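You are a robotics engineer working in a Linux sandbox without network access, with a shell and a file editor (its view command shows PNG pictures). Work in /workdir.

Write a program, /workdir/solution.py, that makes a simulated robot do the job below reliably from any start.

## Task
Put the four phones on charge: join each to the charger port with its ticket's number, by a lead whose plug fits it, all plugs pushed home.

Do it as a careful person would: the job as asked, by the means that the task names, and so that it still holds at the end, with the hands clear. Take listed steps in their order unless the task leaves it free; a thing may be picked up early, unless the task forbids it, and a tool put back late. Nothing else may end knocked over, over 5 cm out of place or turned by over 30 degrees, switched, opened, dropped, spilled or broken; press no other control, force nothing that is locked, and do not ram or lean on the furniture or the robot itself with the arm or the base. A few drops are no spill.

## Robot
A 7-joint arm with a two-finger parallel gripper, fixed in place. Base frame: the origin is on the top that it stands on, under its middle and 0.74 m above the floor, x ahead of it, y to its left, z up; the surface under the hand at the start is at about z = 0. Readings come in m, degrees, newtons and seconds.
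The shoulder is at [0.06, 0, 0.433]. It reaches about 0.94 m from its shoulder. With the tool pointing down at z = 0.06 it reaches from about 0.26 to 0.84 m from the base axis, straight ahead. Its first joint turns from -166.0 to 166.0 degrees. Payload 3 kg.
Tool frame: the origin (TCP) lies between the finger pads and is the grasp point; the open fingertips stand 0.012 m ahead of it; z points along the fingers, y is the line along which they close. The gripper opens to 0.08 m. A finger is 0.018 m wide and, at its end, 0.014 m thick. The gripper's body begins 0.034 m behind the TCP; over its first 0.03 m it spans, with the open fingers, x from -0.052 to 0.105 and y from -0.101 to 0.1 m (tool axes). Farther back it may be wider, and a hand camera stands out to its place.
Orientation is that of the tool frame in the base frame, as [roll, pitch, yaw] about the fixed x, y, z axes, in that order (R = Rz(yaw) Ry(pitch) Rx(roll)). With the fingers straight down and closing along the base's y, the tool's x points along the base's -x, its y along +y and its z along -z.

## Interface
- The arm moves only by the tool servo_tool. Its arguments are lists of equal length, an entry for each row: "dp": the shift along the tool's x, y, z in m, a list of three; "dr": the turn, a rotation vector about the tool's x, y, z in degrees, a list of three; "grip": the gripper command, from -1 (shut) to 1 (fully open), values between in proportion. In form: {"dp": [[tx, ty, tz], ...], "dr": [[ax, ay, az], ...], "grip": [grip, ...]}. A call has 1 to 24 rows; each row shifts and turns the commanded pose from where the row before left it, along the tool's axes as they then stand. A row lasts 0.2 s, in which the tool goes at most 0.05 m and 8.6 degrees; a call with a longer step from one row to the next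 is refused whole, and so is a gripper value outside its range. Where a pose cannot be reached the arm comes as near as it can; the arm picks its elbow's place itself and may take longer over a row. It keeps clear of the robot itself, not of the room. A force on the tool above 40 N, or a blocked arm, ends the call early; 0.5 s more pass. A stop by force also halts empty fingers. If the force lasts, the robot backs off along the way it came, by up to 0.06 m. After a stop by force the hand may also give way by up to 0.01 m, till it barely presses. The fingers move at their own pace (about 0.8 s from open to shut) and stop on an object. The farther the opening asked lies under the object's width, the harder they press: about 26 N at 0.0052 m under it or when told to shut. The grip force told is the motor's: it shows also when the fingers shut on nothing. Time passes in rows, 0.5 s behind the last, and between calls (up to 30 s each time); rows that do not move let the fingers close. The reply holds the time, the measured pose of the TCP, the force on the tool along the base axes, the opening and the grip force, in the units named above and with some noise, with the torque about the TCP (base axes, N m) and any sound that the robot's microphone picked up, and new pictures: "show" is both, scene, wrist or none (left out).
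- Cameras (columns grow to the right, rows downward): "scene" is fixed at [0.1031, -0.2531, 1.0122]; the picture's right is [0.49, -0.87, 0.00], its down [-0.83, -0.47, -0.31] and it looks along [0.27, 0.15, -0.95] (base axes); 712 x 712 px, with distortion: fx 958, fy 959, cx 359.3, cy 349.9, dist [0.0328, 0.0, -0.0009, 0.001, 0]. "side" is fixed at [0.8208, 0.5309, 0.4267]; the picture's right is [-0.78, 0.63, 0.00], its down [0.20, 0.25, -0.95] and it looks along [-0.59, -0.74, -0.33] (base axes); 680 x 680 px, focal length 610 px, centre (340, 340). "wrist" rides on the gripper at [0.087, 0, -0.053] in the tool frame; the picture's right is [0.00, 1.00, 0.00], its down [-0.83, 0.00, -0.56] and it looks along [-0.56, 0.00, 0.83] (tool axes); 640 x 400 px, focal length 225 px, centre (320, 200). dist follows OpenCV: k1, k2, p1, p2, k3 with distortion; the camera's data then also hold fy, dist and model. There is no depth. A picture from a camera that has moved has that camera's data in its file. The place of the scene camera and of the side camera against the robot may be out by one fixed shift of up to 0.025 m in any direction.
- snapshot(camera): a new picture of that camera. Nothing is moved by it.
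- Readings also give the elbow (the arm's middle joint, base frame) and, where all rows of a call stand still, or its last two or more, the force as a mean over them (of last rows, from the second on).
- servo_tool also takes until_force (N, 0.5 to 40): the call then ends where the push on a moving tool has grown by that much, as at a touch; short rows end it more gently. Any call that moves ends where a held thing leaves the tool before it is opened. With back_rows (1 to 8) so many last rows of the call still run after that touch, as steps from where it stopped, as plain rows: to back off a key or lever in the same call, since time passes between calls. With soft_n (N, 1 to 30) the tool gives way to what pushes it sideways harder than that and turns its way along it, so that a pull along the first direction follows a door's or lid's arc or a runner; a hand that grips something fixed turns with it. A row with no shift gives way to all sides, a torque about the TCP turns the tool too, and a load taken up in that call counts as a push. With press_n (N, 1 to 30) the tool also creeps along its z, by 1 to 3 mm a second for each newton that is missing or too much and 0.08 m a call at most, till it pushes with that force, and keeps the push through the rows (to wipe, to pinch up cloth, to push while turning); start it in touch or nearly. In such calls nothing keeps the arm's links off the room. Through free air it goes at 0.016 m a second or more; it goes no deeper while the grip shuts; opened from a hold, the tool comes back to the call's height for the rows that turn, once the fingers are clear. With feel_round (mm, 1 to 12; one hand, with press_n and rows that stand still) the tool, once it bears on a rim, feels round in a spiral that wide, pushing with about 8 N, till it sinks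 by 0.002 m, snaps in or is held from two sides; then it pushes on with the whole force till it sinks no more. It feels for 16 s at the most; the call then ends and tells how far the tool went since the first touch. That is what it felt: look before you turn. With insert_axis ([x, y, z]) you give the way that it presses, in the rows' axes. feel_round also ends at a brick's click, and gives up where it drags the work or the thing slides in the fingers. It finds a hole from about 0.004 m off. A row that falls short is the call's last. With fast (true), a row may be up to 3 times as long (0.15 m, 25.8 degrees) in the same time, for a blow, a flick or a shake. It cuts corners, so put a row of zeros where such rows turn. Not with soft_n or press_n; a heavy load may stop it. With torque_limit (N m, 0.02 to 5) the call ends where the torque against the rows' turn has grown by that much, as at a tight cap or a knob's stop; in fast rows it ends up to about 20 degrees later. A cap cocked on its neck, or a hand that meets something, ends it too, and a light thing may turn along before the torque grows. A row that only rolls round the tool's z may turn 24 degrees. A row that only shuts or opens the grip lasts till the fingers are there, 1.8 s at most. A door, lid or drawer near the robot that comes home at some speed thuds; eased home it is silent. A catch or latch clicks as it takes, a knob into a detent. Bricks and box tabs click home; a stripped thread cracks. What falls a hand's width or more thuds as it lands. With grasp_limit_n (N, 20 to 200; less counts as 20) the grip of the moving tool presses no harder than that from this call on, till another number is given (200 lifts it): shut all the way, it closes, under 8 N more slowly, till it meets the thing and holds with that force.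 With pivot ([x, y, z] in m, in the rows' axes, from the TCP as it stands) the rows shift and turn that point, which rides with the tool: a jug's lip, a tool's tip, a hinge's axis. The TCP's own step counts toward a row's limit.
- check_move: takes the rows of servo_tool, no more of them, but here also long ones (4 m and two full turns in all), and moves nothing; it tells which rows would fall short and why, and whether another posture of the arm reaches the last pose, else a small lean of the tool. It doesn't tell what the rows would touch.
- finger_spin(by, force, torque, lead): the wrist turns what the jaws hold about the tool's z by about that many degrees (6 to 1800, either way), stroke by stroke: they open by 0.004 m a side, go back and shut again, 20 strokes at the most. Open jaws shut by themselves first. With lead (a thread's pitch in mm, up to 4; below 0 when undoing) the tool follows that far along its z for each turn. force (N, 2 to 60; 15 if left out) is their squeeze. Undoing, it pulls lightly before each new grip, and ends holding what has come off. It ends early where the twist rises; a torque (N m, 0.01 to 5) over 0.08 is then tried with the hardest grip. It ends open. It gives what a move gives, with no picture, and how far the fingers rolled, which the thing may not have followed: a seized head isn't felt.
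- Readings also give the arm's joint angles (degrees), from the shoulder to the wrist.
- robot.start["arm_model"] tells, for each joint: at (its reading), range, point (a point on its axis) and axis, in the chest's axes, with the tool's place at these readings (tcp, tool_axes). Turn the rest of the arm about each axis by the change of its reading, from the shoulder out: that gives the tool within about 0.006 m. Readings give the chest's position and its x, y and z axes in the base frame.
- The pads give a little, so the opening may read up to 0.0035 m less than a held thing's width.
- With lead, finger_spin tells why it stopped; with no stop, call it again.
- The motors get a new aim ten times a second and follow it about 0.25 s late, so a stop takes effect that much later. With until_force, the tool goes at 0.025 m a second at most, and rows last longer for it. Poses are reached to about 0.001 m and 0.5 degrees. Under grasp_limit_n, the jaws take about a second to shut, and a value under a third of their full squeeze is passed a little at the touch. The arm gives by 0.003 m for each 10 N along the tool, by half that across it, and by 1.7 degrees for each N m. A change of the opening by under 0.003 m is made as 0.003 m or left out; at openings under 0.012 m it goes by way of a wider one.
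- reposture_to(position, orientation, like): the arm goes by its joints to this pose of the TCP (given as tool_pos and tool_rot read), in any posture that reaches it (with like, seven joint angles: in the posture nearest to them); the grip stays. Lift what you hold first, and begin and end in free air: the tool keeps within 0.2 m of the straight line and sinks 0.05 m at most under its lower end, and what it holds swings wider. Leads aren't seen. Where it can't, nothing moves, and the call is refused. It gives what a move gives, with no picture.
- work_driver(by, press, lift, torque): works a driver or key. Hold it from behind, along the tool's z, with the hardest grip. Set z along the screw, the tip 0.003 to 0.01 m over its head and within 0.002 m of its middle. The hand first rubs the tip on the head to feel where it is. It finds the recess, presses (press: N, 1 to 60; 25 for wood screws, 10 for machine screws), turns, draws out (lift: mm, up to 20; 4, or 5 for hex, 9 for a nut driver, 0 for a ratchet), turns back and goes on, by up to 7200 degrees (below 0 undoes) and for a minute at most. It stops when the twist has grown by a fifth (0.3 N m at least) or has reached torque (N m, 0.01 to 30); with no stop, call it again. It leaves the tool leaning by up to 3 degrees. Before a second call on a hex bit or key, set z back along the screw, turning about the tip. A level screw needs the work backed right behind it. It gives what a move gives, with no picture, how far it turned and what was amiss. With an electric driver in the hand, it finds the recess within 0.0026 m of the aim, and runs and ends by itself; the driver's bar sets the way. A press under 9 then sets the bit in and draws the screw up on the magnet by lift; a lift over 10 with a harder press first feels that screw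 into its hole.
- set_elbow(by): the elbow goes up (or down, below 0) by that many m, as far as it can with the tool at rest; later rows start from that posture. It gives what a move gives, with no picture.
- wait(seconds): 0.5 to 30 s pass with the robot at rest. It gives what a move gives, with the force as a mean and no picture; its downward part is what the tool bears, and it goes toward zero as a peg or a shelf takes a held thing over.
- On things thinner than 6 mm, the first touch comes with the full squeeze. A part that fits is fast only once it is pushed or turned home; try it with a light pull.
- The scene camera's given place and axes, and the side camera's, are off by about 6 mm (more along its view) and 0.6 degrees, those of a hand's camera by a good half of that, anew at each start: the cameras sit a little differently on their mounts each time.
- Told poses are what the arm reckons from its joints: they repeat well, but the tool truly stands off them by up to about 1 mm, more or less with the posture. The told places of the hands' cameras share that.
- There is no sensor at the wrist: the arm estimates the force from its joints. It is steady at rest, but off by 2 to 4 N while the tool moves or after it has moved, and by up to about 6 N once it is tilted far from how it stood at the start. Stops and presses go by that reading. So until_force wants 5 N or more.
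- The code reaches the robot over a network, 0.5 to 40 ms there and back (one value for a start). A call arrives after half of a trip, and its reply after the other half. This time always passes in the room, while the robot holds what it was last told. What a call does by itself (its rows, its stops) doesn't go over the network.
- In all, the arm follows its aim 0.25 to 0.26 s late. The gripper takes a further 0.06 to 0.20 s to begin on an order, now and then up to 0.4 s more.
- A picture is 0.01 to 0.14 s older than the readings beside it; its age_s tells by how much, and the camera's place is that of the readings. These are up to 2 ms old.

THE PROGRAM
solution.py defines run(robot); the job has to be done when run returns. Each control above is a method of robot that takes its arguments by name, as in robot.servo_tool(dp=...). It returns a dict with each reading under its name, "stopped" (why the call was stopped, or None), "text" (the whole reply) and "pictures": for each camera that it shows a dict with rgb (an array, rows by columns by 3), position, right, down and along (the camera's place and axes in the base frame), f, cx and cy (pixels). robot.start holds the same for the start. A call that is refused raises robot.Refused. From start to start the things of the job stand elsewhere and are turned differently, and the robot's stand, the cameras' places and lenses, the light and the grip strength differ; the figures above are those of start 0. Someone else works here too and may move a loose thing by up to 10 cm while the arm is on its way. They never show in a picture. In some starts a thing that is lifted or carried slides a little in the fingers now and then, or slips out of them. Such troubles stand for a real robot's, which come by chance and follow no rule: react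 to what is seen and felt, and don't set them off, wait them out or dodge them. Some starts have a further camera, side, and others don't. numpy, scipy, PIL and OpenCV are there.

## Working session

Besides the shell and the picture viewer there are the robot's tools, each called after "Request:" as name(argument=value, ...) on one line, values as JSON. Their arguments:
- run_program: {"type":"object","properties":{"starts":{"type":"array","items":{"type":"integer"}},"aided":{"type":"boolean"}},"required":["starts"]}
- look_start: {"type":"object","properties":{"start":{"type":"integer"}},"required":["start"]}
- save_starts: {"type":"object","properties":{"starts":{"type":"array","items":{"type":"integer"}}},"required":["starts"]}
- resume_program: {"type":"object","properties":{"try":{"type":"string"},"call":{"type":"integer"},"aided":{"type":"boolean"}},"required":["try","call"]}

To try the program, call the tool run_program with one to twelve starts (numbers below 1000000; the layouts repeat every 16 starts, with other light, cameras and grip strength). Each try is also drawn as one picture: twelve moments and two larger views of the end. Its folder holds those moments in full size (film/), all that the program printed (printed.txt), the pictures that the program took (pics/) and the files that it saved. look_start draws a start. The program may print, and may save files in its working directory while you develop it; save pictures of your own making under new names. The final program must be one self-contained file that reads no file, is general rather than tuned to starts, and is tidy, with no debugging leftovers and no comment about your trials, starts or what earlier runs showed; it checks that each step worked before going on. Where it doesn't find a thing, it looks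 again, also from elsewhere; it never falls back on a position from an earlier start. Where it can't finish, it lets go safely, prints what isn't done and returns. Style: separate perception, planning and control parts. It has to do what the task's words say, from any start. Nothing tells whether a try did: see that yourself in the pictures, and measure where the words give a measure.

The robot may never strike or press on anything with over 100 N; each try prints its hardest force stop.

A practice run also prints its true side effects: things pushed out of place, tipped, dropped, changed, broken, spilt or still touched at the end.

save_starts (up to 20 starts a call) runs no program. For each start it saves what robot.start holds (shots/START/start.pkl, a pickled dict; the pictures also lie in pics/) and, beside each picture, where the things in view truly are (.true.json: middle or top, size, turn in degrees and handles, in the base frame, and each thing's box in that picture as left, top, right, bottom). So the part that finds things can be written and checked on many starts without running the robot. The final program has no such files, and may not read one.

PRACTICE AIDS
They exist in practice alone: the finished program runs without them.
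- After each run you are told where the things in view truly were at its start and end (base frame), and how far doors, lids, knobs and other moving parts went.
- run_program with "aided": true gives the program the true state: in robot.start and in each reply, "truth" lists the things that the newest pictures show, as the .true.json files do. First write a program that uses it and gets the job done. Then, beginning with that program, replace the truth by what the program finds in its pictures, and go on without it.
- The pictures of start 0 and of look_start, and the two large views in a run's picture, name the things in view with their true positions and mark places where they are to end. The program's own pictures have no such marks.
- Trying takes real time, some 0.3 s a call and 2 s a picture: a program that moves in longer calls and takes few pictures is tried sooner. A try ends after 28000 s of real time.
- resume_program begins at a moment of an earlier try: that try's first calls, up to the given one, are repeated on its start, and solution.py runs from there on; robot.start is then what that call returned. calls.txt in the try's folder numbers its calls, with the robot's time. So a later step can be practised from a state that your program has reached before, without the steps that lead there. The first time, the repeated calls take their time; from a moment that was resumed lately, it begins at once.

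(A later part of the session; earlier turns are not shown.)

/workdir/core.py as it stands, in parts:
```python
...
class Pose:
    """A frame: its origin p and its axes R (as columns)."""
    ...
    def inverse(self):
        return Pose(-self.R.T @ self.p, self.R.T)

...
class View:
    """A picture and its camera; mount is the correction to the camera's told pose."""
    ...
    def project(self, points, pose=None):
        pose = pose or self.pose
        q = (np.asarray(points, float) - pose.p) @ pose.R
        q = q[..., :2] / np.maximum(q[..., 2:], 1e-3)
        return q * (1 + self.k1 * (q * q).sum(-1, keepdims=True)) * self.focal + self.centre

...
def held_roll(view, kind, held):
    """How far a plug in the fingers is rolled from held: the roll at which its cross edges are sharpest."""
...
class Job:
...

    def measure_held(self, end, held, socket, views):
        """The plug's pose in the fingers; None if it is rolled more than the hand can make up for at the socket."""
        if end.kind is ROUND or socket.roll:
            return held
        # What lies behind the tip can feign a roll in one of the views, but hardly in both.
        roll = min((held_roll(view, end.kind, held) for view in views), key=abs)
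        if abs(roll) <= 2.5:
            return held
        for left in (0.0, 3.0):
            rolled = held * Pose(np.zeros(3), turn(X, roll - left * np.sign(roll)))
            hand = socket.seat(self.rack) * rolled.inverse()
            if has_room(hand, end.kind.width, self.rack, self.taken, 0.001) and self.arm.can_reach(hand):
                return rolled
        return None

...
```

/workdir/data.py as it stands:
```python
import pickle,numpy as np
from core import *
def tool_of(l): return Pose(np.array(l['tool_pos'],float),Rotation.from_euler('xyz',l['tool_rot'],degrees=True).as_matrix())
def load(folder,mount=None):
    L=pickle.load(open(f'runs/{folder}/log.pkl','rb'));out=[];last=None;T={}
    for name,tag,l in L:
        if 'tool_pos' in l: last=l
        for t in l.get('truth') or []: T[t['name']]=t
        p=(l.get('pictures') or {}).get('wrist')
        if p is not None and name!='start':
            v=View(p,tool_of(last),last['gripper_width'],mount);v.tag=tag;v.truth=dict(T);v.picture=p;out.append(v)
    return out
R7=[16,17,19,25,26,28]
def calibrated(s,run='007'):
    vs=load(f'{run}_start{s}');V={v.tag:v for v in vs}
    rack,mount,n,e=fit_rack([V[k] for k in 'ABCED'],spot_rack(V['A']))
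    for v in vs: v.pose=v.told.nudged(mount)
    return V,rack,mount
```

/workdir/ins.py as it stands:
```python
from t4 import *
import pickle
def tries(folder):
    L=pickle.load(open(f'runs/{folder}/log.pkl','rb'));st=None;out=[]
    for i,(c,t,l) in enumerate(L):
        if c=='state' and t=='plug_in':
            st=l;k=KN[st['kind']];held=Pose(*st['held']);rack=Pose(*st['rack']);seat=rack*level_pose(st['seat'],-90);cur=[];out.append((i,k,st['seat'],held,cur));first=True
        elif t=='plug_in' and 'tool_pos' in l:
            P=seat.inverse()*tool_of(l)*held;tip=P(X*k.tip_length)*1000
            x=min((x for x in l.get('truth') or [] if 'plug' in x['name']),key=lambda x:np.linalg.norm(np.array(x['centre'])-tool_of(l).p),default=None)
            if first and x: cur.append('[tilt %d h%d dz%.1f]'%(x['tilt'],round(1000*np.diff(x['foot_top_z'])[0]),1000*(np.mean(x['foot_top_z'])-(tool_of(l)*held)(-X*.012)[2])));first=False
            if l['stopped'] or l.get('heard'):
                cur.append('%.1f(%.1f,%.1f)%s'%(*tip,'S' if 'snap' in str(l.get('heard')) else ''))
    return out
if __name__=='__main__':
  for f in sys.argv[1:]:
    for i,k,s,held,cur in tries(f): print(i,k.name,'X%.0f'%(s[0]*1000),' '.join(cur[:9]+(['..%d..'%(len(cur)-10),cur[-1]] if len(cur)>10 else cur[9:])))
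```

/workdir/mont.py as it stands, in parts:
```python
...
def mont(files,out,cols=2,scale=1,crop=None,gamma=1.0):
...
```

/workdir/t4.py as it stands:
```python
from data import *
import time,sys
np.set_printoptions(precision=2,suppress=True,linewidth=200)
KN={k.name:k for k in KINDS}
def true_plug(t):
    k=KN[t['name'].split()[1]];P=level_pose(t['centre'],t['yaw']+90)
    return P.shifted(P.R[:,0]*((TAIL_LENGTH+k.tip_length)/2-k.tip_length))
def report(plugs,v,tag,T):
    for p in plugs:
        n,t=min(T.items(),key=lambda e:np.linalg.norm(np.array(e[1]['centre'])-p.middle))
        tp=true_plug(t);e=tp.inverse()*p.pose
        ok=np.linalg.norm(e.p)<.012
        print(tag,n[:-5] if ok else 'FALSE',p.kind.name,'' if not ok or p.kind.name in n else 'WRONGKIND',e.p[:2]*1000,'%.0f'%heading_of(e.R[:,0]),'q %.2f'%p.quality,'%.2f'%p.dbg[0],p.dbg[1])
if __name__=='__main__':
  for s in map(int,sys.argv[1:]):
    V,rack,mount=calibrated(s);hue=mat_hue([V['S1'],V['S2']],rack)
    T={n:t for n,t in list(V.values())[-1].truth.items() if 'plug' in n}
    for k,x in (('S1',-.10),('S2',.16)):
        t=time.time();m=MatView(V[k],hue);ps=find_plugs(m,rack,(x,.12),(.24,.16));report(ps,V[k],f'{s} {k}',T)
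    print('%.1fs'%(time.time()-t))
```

```bash
cd /workdir; export OMP_NUM_THREADS=1; cat > t45.py <<'E'
from ins import *
import glob,os
for f in sorted(glob.glob('runs/0[12]*_start*')):
    n=os.path.basename(f)
    if n[:3] not in ('016','018','022','023','024','026') or not os.path.exists(f+'/log.pkl'): continue
    T=tries(n);bad=[t for t in T if not any('S' in c for c in t[4])]
    print(n,len(T),'fails',len(bad))
    for i,k,s,held,cur in bad: print('    ',i,k.name,'X%.0f'%(s[0]*1000),'relief' if held.inverse().p[0]<-.026 else 'body',' '.join(cur[:4]),len(cur))
E
time python3 t45.py
```

```text
016_start67 9 fails 0
016_start69 12 fails 0
016_start70 9 fails 0
016_start75 9 fails 0
016_start76 9 fails 0
016_start78 9 fails 0
018_start64 10 fails 1
     154 round X-118 relief [tilt 82 h17 dz1.1] 1.3(3.9,0.3) 1.5(0.5,0.2) 1.4(-0.2,-0.9) 17
018_start65 9 fails 0
018_start66 9 fails 0
018_start68 9 fails 0
018_start77 9 fails 0
018_start85 9 fails 0
022_start71 9 fails 0
022_start72 9 fails 0
022_start73 10 fails 1
     69 round X-118 body [tilt 90 h9 dz0.4] 4.7(3.5,0.5) 2
022_start74 9 fails 0
022_start79 9 fails 0
022_start83 9 fails 0
023_start84 11 fails 2
     78 wide X-17 body [tilt 90 h8 dz0.1] -0.3(3.3,0.3) 2.5(-0.4,0.2) 3
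     219 flat X197 body [tilt 90 h8 dz-0.5] 1
023_start86 11 fails 2
     65 wide X-17 body [tilt 90 h9 dz-0.3] 1
     180 flat X197 relief [tilt 96 h12 dz3.5] 2.4(3.3,-0.8) 2.4(-0.2,0.1) 2.5(-0.1,-1.1) 15
023_start89 12 fails 3
     30 wide X-51 body [tilt 90 h9 dz0.7] 1
     134 round X-118 body [tilt 90 h9 dz0.7] 0.7(3.5,-0.2) 10.4(-0.1,-0.1) 3
     347 flat X198 body [tilt 90 h8 dz-0.2] 1
023_start90 13 fails 3
     175 wide X-51 body [tilt 90 h9 dz0.2] 1
     262 flat X-197 relief [tilt 91 h8 dz-0.1] 0.0(3.3,-0.2) 1.2(-0.0,-0.0) 3
     388 wide X51 relief [tilt 85 h14 dz0.5] -2.7(3.4,0.5) -3.3(-0.1,0.3) -3.3(-0.3,-0.7) 15
024_start91 9 fails 0
024_start92 9 fails 0
024_start93 9 fails 0
024_start94 7 fails 0
024_start95 9 fails 0
024_start96 11 fails 0
024_start97 9 fails 0
024_start98 9 fails 0
026_start101 10 fails 1
     279 flat X197 relief [tilt 89 h9 dz-1.7] 0.1(3.3,-0.7) 0.2(-0.2,-0.4) 2.7(0.2,0.3) 24
026_start102 9 fails 0
026_start103 9 fails 0
026_start104 11 fails 1
     162 flat X-197 relief [tilt 92 h11 dz-0.5] -1.9(3.6,-0.2) -0.9(-0.2,-0.4) -0.7(0.5,-0.2) 25
026_start105 15 fails 6
     30 wide X-51 body [tilt 89 h14 dz0.2] -6.3(3.4,0.3) -6.3(1.0,0.1) -5.9(0.2,-0.2) 13
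     103 wide X-51 body [tilt 90 h10 dz-0.0] 0.0(3.7,0.1) 1.8(0.2,-0.0) 2.0(0.0,0.1) 29
     377 flat X-198 relief [tilt 91 h8 dz0.4] -2.8(3.0,-0.4) -1.5(-0.1,0.2) -1.4(-0.2,-0.0) 25
     477 flat X197 relief [tilt 73 h20 dz3.0] 2.9(3.2,0.6) 2.9(0.3,0.3) 2.9(-0.0,-0.6) 15
     580 flat X197 body [tilt 75 h18 dz2.7] 3.3(3.4,-0.5) 3.3(-0.4,-0.5) 3.4(0.2,0.0) 15
     638 flat X197 body [tilt 68 h22 dz3.5] 3.1(3.6,-0.2) 3.1(-0.2,-0.2) 3.0(-0.2,0.3) 15
026_start106 9 fails 0
026_start109 12 fails 2
     213 flat X-198 relief [tilt 92 h11 dz-0.2] -1.2(3.7,-0.0) 0.1(0.4,-0.1) 0.2(0.9,0.4) 31
     313 flat X197 relief [tilt 87 h10 dz-1.3] 0.2(3.1,0.1) 0.1(0.2,0.1) 0.2(-0.3,-0.3) 15
026_start110 9 fails 0
026_start112 9 fails 0
026_start113 9 fails 0
026_start128 18 fails 4
     163 flat X-196 relief [tilt 91 h9 dz-0.2] 1.5(3.7,0.7) 2.1(0.2,0.3) 2.2(-0.2,0.2) 15
     673 wide X-51 relief [tilt 83 h16 dz3.5] 1.1(2.5,-0.2) 1.5(-0.3,-0.4) 1.5(-0.0,0.4) 15
     794 wide X-51 relief [tilt 88 h10 dz1.7] 1.3(4.1,0.4) 2.7(0.7,0.4) 3.0(0.3,2.3) 7
     832 wide X-51 body [tilt 90 h9 dz2.5] 0.4(3.4,0.2) 2.4(-0.4,-0.3) 2.5(-0.4,-0.2) 12
026_start99 12 fails 2
     120 flat X-196 relief [tilt 102 h22 dz4.7] 1.0(3.3,0.0) 1.2(-0.2,-0.4) 1.1(-0.3,0.4) 8
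     209 wide X51 relief [tilt 82 h14 dz1.5] 0.3(3.7,-0.3) 0.3(0.5,-0.8) 0.8(0.2,0.7) 18
real	0m4.218s
user	0m2.322s
sys	0m1.282s
```

View /workdir/dbg/a.png

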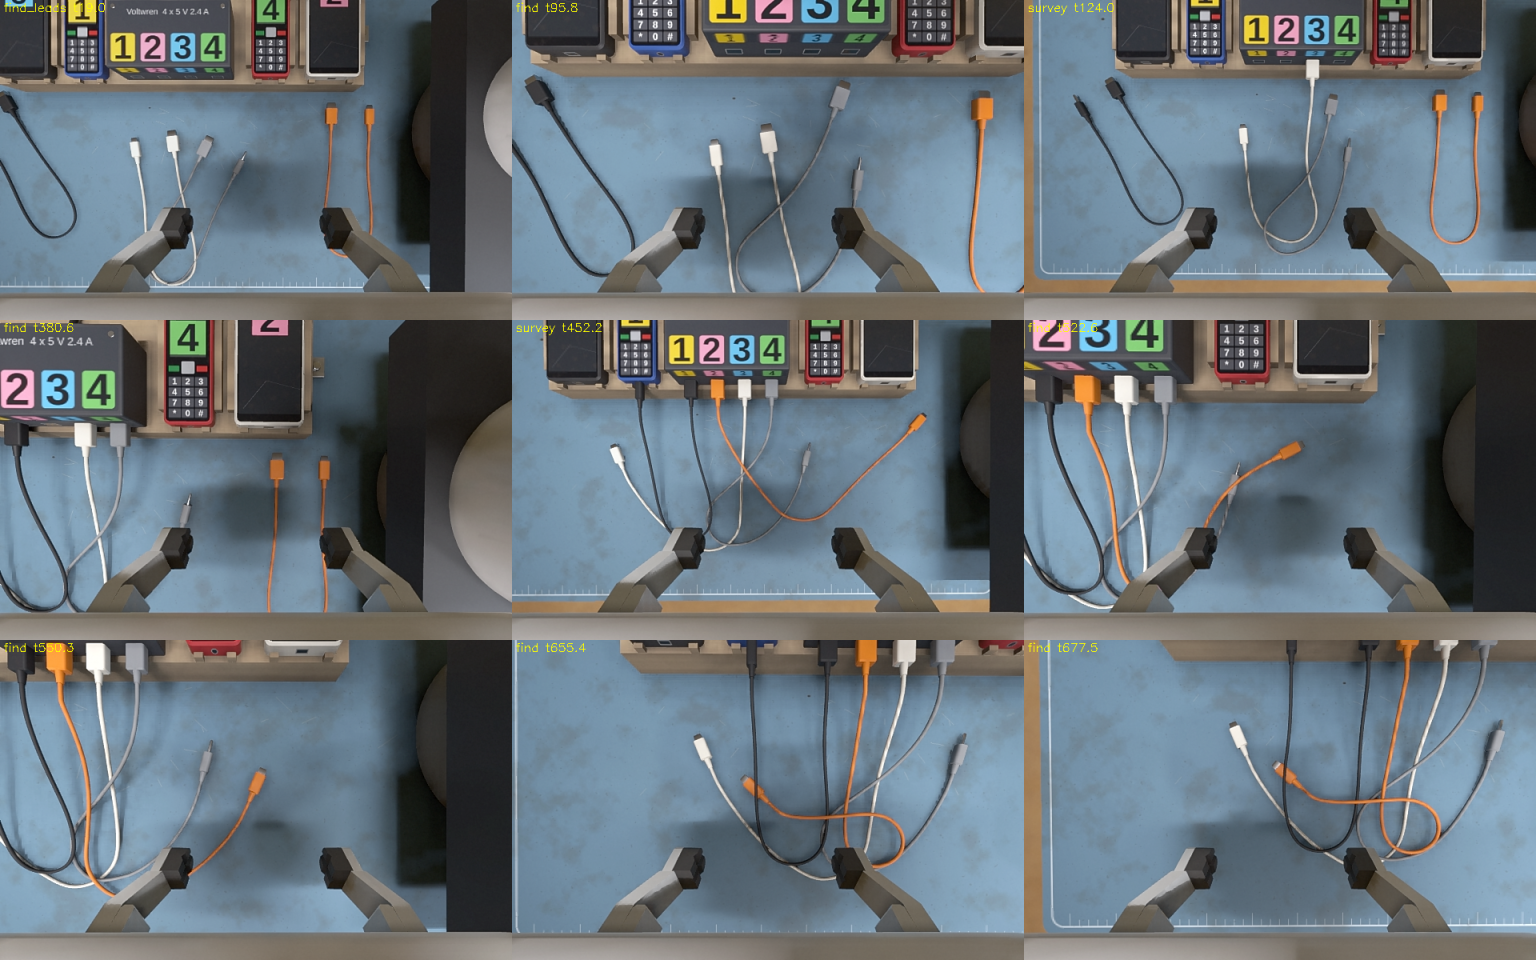

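```bash
cd /workdir; export OMP_NUM_THREADS=1; cat > t46.py <<'E'
from t4 import *
import pickle,glob,os
def rel(folder,verbose):
    L=pickle.load(open(f'runs/{folder}/log.pkl','rb'));on=False;prev=None;rows=[]
    for i,(c,t,l) in enumerate(L):
        if c=='state':
            if t=='advance':
                if rows and any(r[0]=='plug_in' for r in rows): yield rows
                rows=[];on=False
            continue
        if t=='draw_out' and l.get('gripper_width',1)<.0065: on=True
        if on and 'tool_pos' in l and l.get('truth') and c!='snapshot':
            T=tool_of(l);x=min((x for x in l['truth'] if 'plug' in x['name']),key=lambda x:np.linalg.norm(np.array(x['centre'])-T.p),default=None)
            if x is None: continue
            rows.append((t,l['time'],np.round(T.inverse()(x['centre'])*1000).astype(int).tolist(),x['tilt'],round(1000*np.diff(x['foot_top_z'])[0]),x['yaw'],round(l['gripper_width']*1000,1),l['finger_force'],l['wrist_force'],l.get('heard') or ''))
if __name__=='__main__':
  for f in sys.argv[1:]:
    for rows in rel(f,1):
        print('==',f)
        n=0
        for r in rows:
            n+=r[0]=='plug_in'
            if n<=4: print('  ',*r)
        break
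E
python3 t46.py 026_start104 026_start109 026_start99 026_start128 026_start105 026_start102 026_start103
```

```text
== 026_start104
   draw_out 273.3 [18, 0, 10] 91 8 135.0 4.3 31.2 [-1.8, -3.6, 3.0] 
   draw_out 275.4 [19, 0, 10] 91 8 135.0 4.3 31.7 [-0.9, -3.2, 2.2] pop
   carry 279.8 [20, 0, 11] 91 9 135.0 4.0 31.0 [-1.7, -3.1, 1.1] 
   carry 280.8 [21, 0, 11] 92 11 135.0 4.2 30.3 [-0.1, -2.6, 2.7] 
   plug_in 282.6 [21, 0, 10] 92 11 135.0 4.2 30.6 [0.0, -0.6, 0.9] 
   plug_in 284.6 [21, 0, 10] 92 11 135.0 4.2 31.1 [-0.7, -3.0, 0.2] 
   plug_in 285.6 [21, 0, 10] 92 11 135.0 4.2 30.7 [-0.3, -1.7, 0.4] 
   plug_in 287.4 [21, 0, 11] 92 11 135.0 4.2 31.3 [-0.3, 0.3, 0.7] 
== 026_start109
   draw_out 339.7 [19, 0, 9] 91 9 180.0 4.3 31.7 [1.0, -0.9, 1.8] 
   draw_out 341.8 [18, 1, 10] 92 9 180.0 4.3 31.4 [-1.3, -2.5, -0.2] pop
   carry 346.2 [20, 1, 10] 92 12 -179.0 4.3 31.7 [1.5, 0.7, -2.0] 
   carry 347.2 [20, 0, 9] 92 11 -179.0 4.3 31.7 [-2.7, 0.9, 0.1] 
   plug_in 348.9 [21, 1, 10] 92 11 -179.0 4.3 32.1 [-0.5, 1.4, -0.3] 
   plug_in 351.0 [20, 0, 10] 92 12 -179.0 4.3 32.2 [-0.8, 0.0, -0.7] 
   plug_in 351.9 [21, 1, 10] 92 11 -179.0 4.3 31.4 [0.1, -0.7, 1.0] 
   plug_in 353.7 [20, 1, 10] 91 10 -180.0 4.3 31.9 [-2.7, 0.4, -1.1] 
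== 026_start99
   draw_out 177.5 [19, -1, 10] 90 8 -180.0 4.3 36.8 [2.1, -0.6, 0.1] 
   draw_out 179.6 [20, 0, 10] 90 8 -180.0 4.3 37.0 [3.1, -1.6, -0.9] pop
   carry 184.4 [19, 0, 4] 102 22 165.0 4.7 36.9 [2.4, -0.2, -0.4] 
   carry 185.3 [19, -1, 4] 102 22 165.0 4.7 36.6 [1.7, 0.5, 0.0] 
   plug_in 187.4 [19, 0, 4] 102 22 164.0 4.7 36.7 [2.4, -0.1, 0.3] 
   plug_in 189.9 [19, -1, 4] 102 22 164.0 4.7 36.8 [2.8, 1.4, -0.2] 
   plug_in 190.8 [19, 0, 5] 102 22 164.0 4.7 37.0 [2.3, -0.1, 0.3] 
   plug_in 192.3 [19, 0, 4] 102 22 164.0 4.7 36.8 [2.4, 1.7, -1.4] 
== 026_start128
   draw_out 267.3 [19, 0, 10] 91 9 135.0 3.9 43.3 [0.3, 0.4, 0.9] 
   draw_out 269.4 [18, 1, 10] 91 9 135.0 3.9 43.0 [-0.7, -1.4, 0.5] pop
   carry 273.8 [20, 0, 10] 91 9 135.0 3.9 43.1 [2.4, -1.0, 0.6] 
   carry 274.8 [19, 1, 11] 91 9 135.0 3.9 42.9 [1.7, -0.1, -0.2] 
   plug_in 276.5 [20, 0, 11] 91 9 135.0 3.9 43.2 [1.3, 1.1, -0.4] 
   plug_in 278.9 [19, 1, 11] 91 9 135.0 3.9 43.4 [1.4, 0.6, -0.9] 
   plug_in 279.9 [19, 0, 10] 91 9 135.0 3.9 43.2 [0.9, -1.9, -0.7] 
   plug_in 281.3 [19, 0, 10] 91 9 135.0 3.9 42.5 [1.4, 0.0, -0.9] 
== 026_start105
   draw_out 582.7 [21, 1, 11] 91 8 180.0 4.1 40.2 [-1.4, 1.0, 0.1] 
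   draw_out 584.8 [20, 0, 11] 91 9 -180.0 3.8 40.1 [-1.9, 0.8, -0.4] pop
   carry 589.2 [20, 0, 10] 91 8 -180.0 3.8 40.1 [-0.6, -0.3, 0.3] 
   carry 590.1 [21, 0, 10] 91 9 -180.0 3.8 39.9 [-1.0, 0.3, -1.3] 
   plug_in 591.6 [21, 0, 10] 91 8 -180.0 3.8 39.9 [-2.3, -0.5, 1.3] 
   plug_in 593.4 [22, 0, 10] 91 11 -180.0 4.1 40.2 [-2.1, 0.9, 1.4] 
   plug_in 594.3 [22, 0, 11] 91 11 -180.0 4.1 40.0 [-1.4, -0.5, 2.6] 
   plug_in 596.1 [23, 0, 11] 90 10 -180.0 4.1 39.7 [-0.6, 0.3, 1.3] 
== 026_start102
   draw_out 250.1 [20, 0, 10] 90 8 180.0 4.3 36.1 [1.2, 0.2, 0.1] 
   draw_out 252.2 [19, 0, 11] 90 8 180.0 4.3 35.9 [1.9, -0.7, -0.8] pop
   carry 256.9 [20, 0, 10] 90 8 -180.0 4.3 35.9 [2.7, 0.7, -0.9] 
   carry 257.8 [19, 0, 10] 91 8 -180.0 4.3 35.7 [1.0, 1.3, -0.4] 
   plug_in 259.9 [20, 0, 10] 90 8 -180.0 4.3 35.9 [1.1, 0.5, -0.7] 
   plug_in 262.3 [19, 0, 10] 91 8 -180.0 4.3 35.9 [1.6, 1.4, -0.2] 
   plug_in 263.2 [20, 0, 10] 90 8 -180.0 4.3 35.7 [2.3, -0.4, -0.2] 
   plug_in 264.7 [19, 0, 10] 90 8 -180.0 4.3 36.7 [2.2, 0.7, -0.6] 
== 026_start103
   draw_out 257.1 [17, 0, 10] 90 8 180.0 4.1 44.7 [-2.0, 0.2, -1.3] 
   draw_out 259.2 [17, 1, 10] 90 8 -180.0 4.1 45.1 [-2.6, -1.7, -2.0] pop
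   carry 263.5 [18, 1, 10] 90 8 -180.0 4.2 45.5 [-1.2, -1.6, 0.5] 
   carry 264.4 [18, 1, 10] 91 8 -180.0 4.2 45.1 [-1.9, -1.3, -1.1] 
   plug_in 265.9 [18, 0, 10] 91 8 -180.0 4.2 45.1 [-0.8, -0.6, -1.8] 
   plug_in 268.4 [18, 0, 10] 91 8 -180.0 4.2 45.7 [-0.7, -0.4, -3.7] 
   plug_in 269.3 [18, 0, 10] 91 8 -180.0 4.2 45.3 [-0.8, -2.1, -2.2] 
   plug_in 270.9 [18, 1, 10] 91 8 -180.0 4.2 44.8 [-2.3, -0.9, -2.8] 
```

```bash
cd /workdir; export OMP_NUM_THREADS=1; cat > t47.py <<'E'
from t46 import *
from ins import tries
for f in sorted(glob.glob('runs/0[12]*_start*')):
    n=os.path.basename(f)
    if n[:3] not in ('016','018','022','024','026') or not os.path.exists(f+'/log.pkl'): continue
    T=[t for t in tries(n) if t[2][0]<-.19]
    for rows,t in zip(rel(n,0),T):
        a=[r for r in rows if r[0]=='draw_out'][-1];b=[r for r in rows if r[0]=='plug_in'][0];c=[r for r in rows if r[0]=='plug_in'][1]
        print(n[4:],int(n.split('start')[1])%16,'F%.0f'%a[7],a[2],a[3],a[4],a[6],'->',b[2],b[3],b[4],b[6],'->',c[4],'|',' '.join(t[4][1:5]),len(t[4]),'OK' if any('S' in c for c in t[4]) else 'FAIL')
E
python3 t47.py
```

```text
start67 3 F32 [20, 0, 11] 91 8 4.3 -> [24, 0, 11] 91 10 3.9 -> 10 | -2.5(3.3,-0.6) -1.1(0.2,0.1) -0.1(0.2,-0.0) 0.1(0.5,-0.1) 9 OK
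start69 5 F26 [19, 0, 11] 91 8 4.4 -> [20, 0, 11] 91 9 4.4 -> 8 | -1.0(3.9,-0.4) 1.7(0.6,0.3) 5.4(0.5,0.2)S 4 OK
start70 6 F30 [19, 0, 10] 90 9 4.6 -> [19, 0, 10] 90 8 4.6 -> 8 | 1.1(2.7,-0.4) 3.6(-0.4,-0.5) 7.5(0.0,-0.3)S 4 OK
start75 11 F40 [20, 0, 10] 91 9 4.3 -> [20, 0, 10] 91 8 4.0 -> 8 | 0.8(4.2,0.1) 0.7(0.4,-0.3) 1.4(0.0,0.4) 1.7(-0.6,-0.4) 6 OK
start76 12 F29 [19, 0, 10] 92 9 4.4 -> [19, -1, 10] 92 9 4.4 -> 10 | 0.5(3.8,-0.3) 0.7(0.4,0.1) 1.4(0.1,-0.2) 0.9(0.4,0.6) 9 OK
start78 14 F39 [19, 0, 10] 92 9 4.2 -> [19, 0, 10] 92 9 4.2 -> 9 | 0.3(3.5,-0.3) 3.1(-0.0,-0.5) 6.9(0.5,-0.4)S 4 OK
start64 0 F35 [19, 0, 11] 92 10 3.8 -> [19, 0, 12] 92 9 3.8 -> 10 | -0.1(3.8,0.2) 0.8(-0.5,-0.1) 6.3(-0.3,0.0)S 4 OK
start65 1 F42 [20, 0, 9] 90 8 4.0 -> [20, 0, 9] 90 8 4.0 -> 9 | 1.2(4.1,0.2) 3.7(-0.3,-0.5) 7.5(0.1,-0.3)S 4 OK
start66 2 F34 [19, 1, 11] 91 8 4.4 -> [20, 0, 11] 91 9 4.4 -> 9 | 1.7(2.8,0.2) 4.3(0.1,-0.4) 8.3(0.1,-0.3)S 4 OK
start68 4 F44 [20, 1, 11] 90 9 3.9 -> [22, 0, 10] 91 9 3.9 -> 9 | -1.9(4.1,0.0) 0.7(0.4,-0.3) 0.9(0.7,0.3) 0.7(0.2,0.1) 7 OK
start77 13 F27 [19, 0, 9] 90 8 4.5 -> [19, 0, 10] 90 8 4.5 -> 8 | 1.5(4.1,-0.2) 2.4(0.6,-0.5) 3.8(0.4,0.1) 8.2(0.4,0.5)S 5 OK
start85 5 F35 [20, -1, 10] 91 9 4.3 -> [19, -1, 10] 91 10 4.3 -> 9 | 0.1(3.2,-0.1) 2.4(-0.3,-0.6) 2.5(-0.2,-0.2) 2.5(0.0,-0.3) 7 OK
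start71 7 F29 [18, 0, 9] 90 8 4.5 -> [18, 0, 10] 90 8 4.5 -> 8 | 0.0(3.3,-0.0) 2.5(0.2,-0.0) 6.3(0.3,-0.2)S 4 OK
start72 8 F23 [20, 0, 10] 90 8 4.5 -> [19, -1, 10] 90 8 4.5 -> 8 | 0.3(3.4,-0.8) 0.8(-0.1,-1.3) 1.6(0.1,-0.3) 6.7(-0.3,-0.2)S 5 OK
start73 9 F34 [19, 0, 10] 91 8 4.3 -> [19, 0, 10] 91 8 4.3 -> 8 | -0.2(3.5,-0.5) 0.6(0.1,-0.9) 1.1(-0.3,-0.5) 2.3(-0.4,0.2) 7 OK
start74 10 F40 [19, 0, 11] 92 9 4.3 -> [19, 0, 11] 91 8 4.1 -> 8 | 1.4(4.2,0.2) 2.8(0.6,0.6) 7.7(-0.2,0.5)S 4 OK
start79 15 F29 [18, 1, 10] 90 8 4.5 -> [19, 1, 11] 91 9 4.5 -> 9 | 0.7(3.4,-0.5) 3.4(-0.1,-0.9) 7.2(0.4,-0.6)S 4 OK
start83 3 F25 [20, 0, 10] 90 8 4.5 -> [19, 0, 10] 90 7 4.5 -> 8 | 1.3(3.5,-0.3) 2.2(-0.1,-0.4) 7.7(0.6,-0.6)S 4 OK
start91 11 F42 [20, 0, 11] 91 8 4.1 -> [19, -1, 11] 91 8 4.4 -> 8 | 0.5(3.2,-0.4) 3.0(0.5,0.3) 6.9(0.8,-0.0)S 4 OK
start92 12 F24 [21, 0, 11] 91 8 4.8 -> [22, 1, 11] 91 9 4.4 -> 9 | -1.9(3.5,-0.3) 0.9(0.0,-0.2) 2.2(0.2,-0.4)S 4.9(0.6,-0.2) 5 OK
start93 13 F22 [20, 0, 10] 90 7 4.3 -> [20, 0, 10] 90 8 4.3 -> 8 | -0.9(3.5,-0.2) 1.8(0.4,-0.3) 5.7(0.2,-0.2)S 4 OK
start95 15 F32 [20, 0, 9] 90 8 4.1 -> [20, -1, 10] 90 8 4.1 -> 8 | 0.2(4.3,-0.3) 3.8(0.2,-1.1) 6.6(0.9,-0.9)S 4 OK
start96 0 F31 [21, 0, 11] 93 10 4.0 -> [21, -1, 12] 92 10 4.0 -> 10 | -1.5(3.8,-0.7) 0.7(0.1,-0.6) 1.0(-0.0,-0.2) 0.9(0.2,-0.3) 6 OK
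start97 1 F37 [19, 0, 11] 92 10 4.1 -> [19, 0, 11] 92 9 4.1 -> 10 | 0.4(4.3,0.6) 1.8(0.3,0.1) 6.8(0.4,0.3)S 4 OK
start98 2 F35 [21, 0, 10] 90 8 4.2 -> [22, 0, 10] 90 8 4.2 -> 9 | -0.9(3.4,0.2) 1.7(-0.1,-0.0) 5.7(0.1,0.2)S 4 OK
start101 5 F43 [21, 0, 12] 91 8 3.8 -> [21, 1, 11] 91 8 3.6 -> 8 | -0.5(3.9,0.6) 1.9(1.0,0.1) 5.7(0.7,0.0)S 4 OK
start102 6 F36 [19, 0, 11] 90 8 4.3 -> [20, 0, 10] 90 8 4.3 -> 8 | 1.8(2.9,-0.6) 2.4(-0.3,0.2) 2.2(-0.5,-1.0) 2.0(-0.4,-0.5) 12 OK
start103 7 F45 [17, 1, 10] 90 8 4.1 -> [18, 0, 10] 91 8 4.2 -> 8 | 0.8(3.6,0.1) 1.4(-0.2,0.3) 1.0(0.3,-0.1) 1.7(-0.4,-0.1) 13 OK
start104 8 F32 [19, 0, 10] 91 8 4.3 -> [21, 0, 10] 92 11 4.2 -> 11 | -1.9(3.6,-0.2) -0.9(-0.2,-0.4) -0.7(0.5,-0.2) -0.4(0.0,-0.1) 25 FAIL
start104 8 F31 [19, 0, 10] 90 8 4.3 -> [20, -1, 10] 91 8 4.2 -> 8 | 0.3(3.9,-0.3) 0.5(-0.3,-0.7) 0.9(-0.1,-0.5) 0.6(-0.1,0.2) 11 OK
start105 9 F40 [20, 0, 11] 91 9 3.8 -> [21, 0, 10] 91 8 3.8 -> 11 | -2.8(3.0,-0.4) -1.5(-0.1,0.2) -1.4(-0.2,-0.0) -1.1(-0.6,-0.8) 25 FAIL
start106 10 F39 [19, -1, 9] 89 8 4.6 -> [23, -1, 10] 92 10 4.0 -> 10 | -3.6(3.4,-0.2) -1.0(-0.3,-0.7) -1.0(-0.5,-0.7) -1.3(-0.3,-0.3) 20 OK
start109 13 F31 [18, 1, 10] 92 9 4.3 -> [21, 1, 10] 92 11 4.3 -> 12 | -1.2(3.7,-0.0) 0.1(0.4,-0.1) 0.2(0.9,0.4) 0.0(0.5,0.5) 31 FAIL
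start109 13 F32 [19, 0, 11] 90 8 4.3 -> [19, 0, 10] 90 8 4.3 -> 8 | 0.4(4.5,-0.2) 2.6(0.6,-0.6) 7.3(0.7,-0.6)S 4 OK
start110 14 F37 [19, 0, 10] 92 9 4.2 -> [18, 0, 10] 92 9 4.2 -> 9 | 1.9(3.7,0.4) 4.6(0.3,-0.1) 8.2(0.8,0.6)S 4 OK
start112 0 F25 [21, 0, 10] 91 8 4.3 -> [20, 0, 10] 91 8 4.2 -> 9 | -0.7(3.5,-0.4) 0.8(0.0,-0.5) 5.7(0.3,-0.5)S 4 OK
start113 1 F32 [18, 0, 10] 91 8 4.6 -> [19, 0, 10] 91 9 4.4 -> 9 | 1.1(3.9,0.2) 1.0(0.6,-0.1) 2.1(-0.0,0.4) 7.4(-0.0,0.4)S 5 OK
start128 0 F43 [18, 1, 10] 91 9 3.9 -> [20, 0, 11] 91 9 3.9 -> 9 | 1.5(3.7,0.7) 2.1(0.2,0.3) 2.2(-0.2,0.2) 2.2(0.1,-0.5) 15 FAIL
start128 0 F42 [18, 0, 11] 94 10 4.1 -> [18, 0, 11] 94 11 4.1 -> 11 | 1.8(3.3,-0.6) 3.9(-0.1,-0.5) 8.1(0.5,-0.3)S 4 OK
start128 0 F43 [18, 0, 9] 90 8 4.1 -> [18, 0, 10] 90 8 4.1 -> 8 | 1.7(3.3,0.3) 2.8(-0.2,-0.0) 8.4(-0.5,0.4)S 4 OK
start99 3 F37 [20, 0, 10] 90 8 4.3 -> [19, 0, 4] 102 22 4.7 -> 22 | 1.0(3.3,0.0) 1.2(-0.2,-0.4) 1.1(-0.3,0.4) 1.0(0.3,-0.1) 8 FAIL
start99 3 F37 [21, 0, 9] 91 9 4.1 -> [22, 0, 10] 92 9 4.1 -> 9 | -2.1(3.4,-0.0) -1.5(0.1,-0.6) -1.5(-0.0,0.3) -1.2(0.2,0.3) 8 OK
```

```bash
cd /workdir; export OMP_NUM_THREADS=1; cat vw.py | head -40; cat > t48.py <<'E'
from t4 import *
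from vw import mont,bgr
import pickle,glob,os
def cases(n):
    L=pickle.load(open(f'runs/{n}/log.pkl','rb'));last=None;views=[];tr=None
    for i,(c,t,l) in enumerate(L):
        if c!='state' and 'tool_pos' in l and c!='snapshot': last=l
        if c=='snapshot' and t=='carry': views.append((l['pictures']['wrist'],tool_of(last),last['gripper_width'],l.get('truth') or last.get('truth')))
        if c=='state' and t=='measure_held':
            V=[View(p,T,w,l['mount']) for p,T,w,_ in views[-2:]];T=V[-1].tool
            x=min((x for x in views[-1][3] if 'plug' in x['name']),key=lambda x:np.linalg.norm(np.array(x['centre'])-T.p))
            yield KN[l['kind']],Pose(*l['held']),l['seat'],V,x,l
def runs():
    for f in sorted(glob.glob('runs/0[12]*_start*')):
        n=os.path.basename(f)
        if n[:3] in ('016','018','022','023','024','026') and os.path.exists(f+'/log.pkl'): yield n
if __name__=='__main__':
  ims=[]
  for n in runs():
    for k,held,seat,V,x,l in cases(n):
        if seat[0]<-.19:
            r=[held_roll(v,k,held) for v in V];h=round(1000*np.diff(x['foot_top_z'])[0])
            print(n,r,'tilt',x['tilt'],'h',h)
            if n[:3]=='026' and len(ims)<24:
                for v in V:
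                    c=v.project(v.tool(held(X*-.005))).astype(int)
                    im=cv2.resize(np.clip(v.rgb[c[1]-45:c[1]+45,c[0]-45:c[0]+45,::-1],0,255).astype(np.uint8),None,fx=2.8,fy=2.8,interpolation=cv2.INTER_CUBIC)
                    cv2.putText(im,f'{n[9:]} h{h} {r}',(2,12),0,.45,(0,255,255));ims.append(im)
  mont(ims,'dbg/a.png',cols=6)
E
python3 t48.py
```

```text
from t8 import *
def entries(folder):
    L=pickle.load(open(f'runs/{folder}/log.pkl','rb'));last=None;st=None;T={};out=[]
    for i,(c,t,l) in enumerate(L):
        if 'tool_pos' in l: last=l
        if c=='state' and 'hue' in l: st=l
        for x in l.get('truth') or []: T[x['name']]=x
        if c=='snapshot' and 'wrist' in l['pictures']:
            v=View(l['pictures']['wrist'],tool_of(last),last['gripper_width'],st['mount'] if st else None)
            v.st=st;v.tag=t;v.t=last['time'];v.truth=dict(T);out.append(v)
    return out
def bgr(v,g=.8): 
    im=(255*(np.clip(v.rgb[...,::-1],0,255)/255)**g).astype(np.uint8).copy();cv2.putText(im,f'{v.tag} t{v.t}',(4,14),0,.5,(0,255,255),1);return im
if __name__=='__main__':
    t0,t1=map(float,sys.argv[2:4]);E=[v for v in entries(sys.argv[1]) if t0<=v.t<=t1]
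    print([(v.tag,v.t) for v in E]);n=int(sys.argv[4]) if len(sys.argv)>4 else 4
    mont([bgr(v) for v in E[:n]],'dbg/a.png',cols=2)
016_start67 [np.float64(-3.5), np.float64(-3.5)] tilt 91 h 10
016_start69 [np.float64(1.5), np.float64(1.0)] tilt 91 h 8
016_start70 [np.float64(2.5), np.float64(0.5)] tilt 90 h 8
016_start75 [np.float64(7.0), np.float64(7.5)] tilt 91 h 8
016_start76 [np.float64(2.5), np.float64(2.5)] tilt 92 h 9
016_start78 [np.float64(3.0), np.float64(1.0)] tilt 92 h 9
018_start64 [np.float64(1.5), np.float64(1.5)] tilt 92 h 9
018_start65 [np.float64(-0.5), np.float64(-1.0)] tilt 90 h 8
018_start66 [np.float64(3.0), np.float64(2.5)] tilt 91 h 9
018_start68 [np.float64(4.0), np.float64(3.0)] tilt 91 h 9
018_start77 [np.float64(-0.5), np.float64(-4.0)] tilt 90 h 7
018_start85 [np.float64(3.0), np.float64(7.0)] tilt 91 h 9
022_start71 [np.float64(0.0), np.float64(0.0)] tilt 90 h 7
022_start72 [np.float64(-0.5), np.float64(-0.5)] tilt 90 h 7
022_start73 [np.float64(-1.5), np.float64(-0.5)] tilt 91 h 8
022_start73 [np.float64(-8.0), np.float64(2.0)] tilt 86 h 10
022_start74 [np.float64(1.5), np.float64(0.0)] tilt 91 h 8
022_start79 [np.float64(2.0), np.float64(1.0)] tilt 91 h 9
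022_start83 [np.float64(0.0), np.float64(-0.5)] tilt 90 h 7
023_start84 [np.float64(2.0), np.float64(1.5)] tilt 91 h 8
023_start86 [np.float64(1.0), np.float64(0.0)] tilt 92 h 9
023_start89 [np.float64(1.5), np.float64(2.0)] tilt 89 h 8
023_start90 [np.float64(-0.5), np.float64(1.0)] tilt 91 h 8
023_start90 [np.float64(3.0), np.float64(2.0)] tilt 91 h 8
024_start91 [np.float64(-0.5), np.float64(-3.5)] tilt 91 h 8
024_start92 [np.float64(-2.0), np.float64(-4.0)] tilt 91 h 9
024_start93 [np.float64(-2.0), np.float64(-1.0)] tilt 90 h 7
024_start95 [np.float64(-0.5), np.float64(-1.0)] tilt 90 h 8
024_start96 [np.float64(7.5), np.float64(7.5)] tilt 92 h 10
024_start97 [np.float64(-2.5), np.float64(-3.0)] tilt 92 h 10
024_start98 [np.float64(2.0), np.float64(2.0)] tilt 90 h 8
026_start101 [np.float64(0.0), np.float64(0.5)] tilt 91 h 8
026_start102 [np.float64(3.5), np.float64(4.0)] tilt 91 h 8
026_start103 [np.float64(0.5), np.float64(-0.5)] tilt 91 h 8
026_start104 [np.float64(2.5), np.float64(14.0)] tilt 92 h 11
026_start104 [np.float64(1.0), np.float64(1.0)] tilt 91 h 8
026_start105 [np.float64(-1.5), np.float64(-4.5)] tilt 91 h 9
026_start106 [np.float64(-2.5), np.float64(-1.5)] tilt 92 h 10
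026_start109 [np.float64(13.0), np.float64(12.0)] tilt 92 h 11
026_start109 [np.float64(-3.5), np.float64(-2.5)] tilt 90 h 8
026_start110 [np.float64(2.0), np.float64(1.0)] tilt 92 h 9
026_start112 [np.float64(3.0), np.float64(0.5)] tilt 91 h 8
026_start113 [np.float64(-3.0), np.float64(-2.5)] tilt 91 h 9
026_start128 [np.float64(2.0), np.float64(0.5)] tilt 91 h 9
026_start128 [np.float64(2.5), np.float64(3.5)] tilt 94 h 11
026_start128 [np.float64(2.0), np.float64(1.0)] tilt 90 h 8
026_start99 [np.float64(1.0), np.float64(-45.0)] tilt 102 h 22
026_start99 [np.float64(-0.5), np.float64(-2.5)] tilt 92 h 9
```

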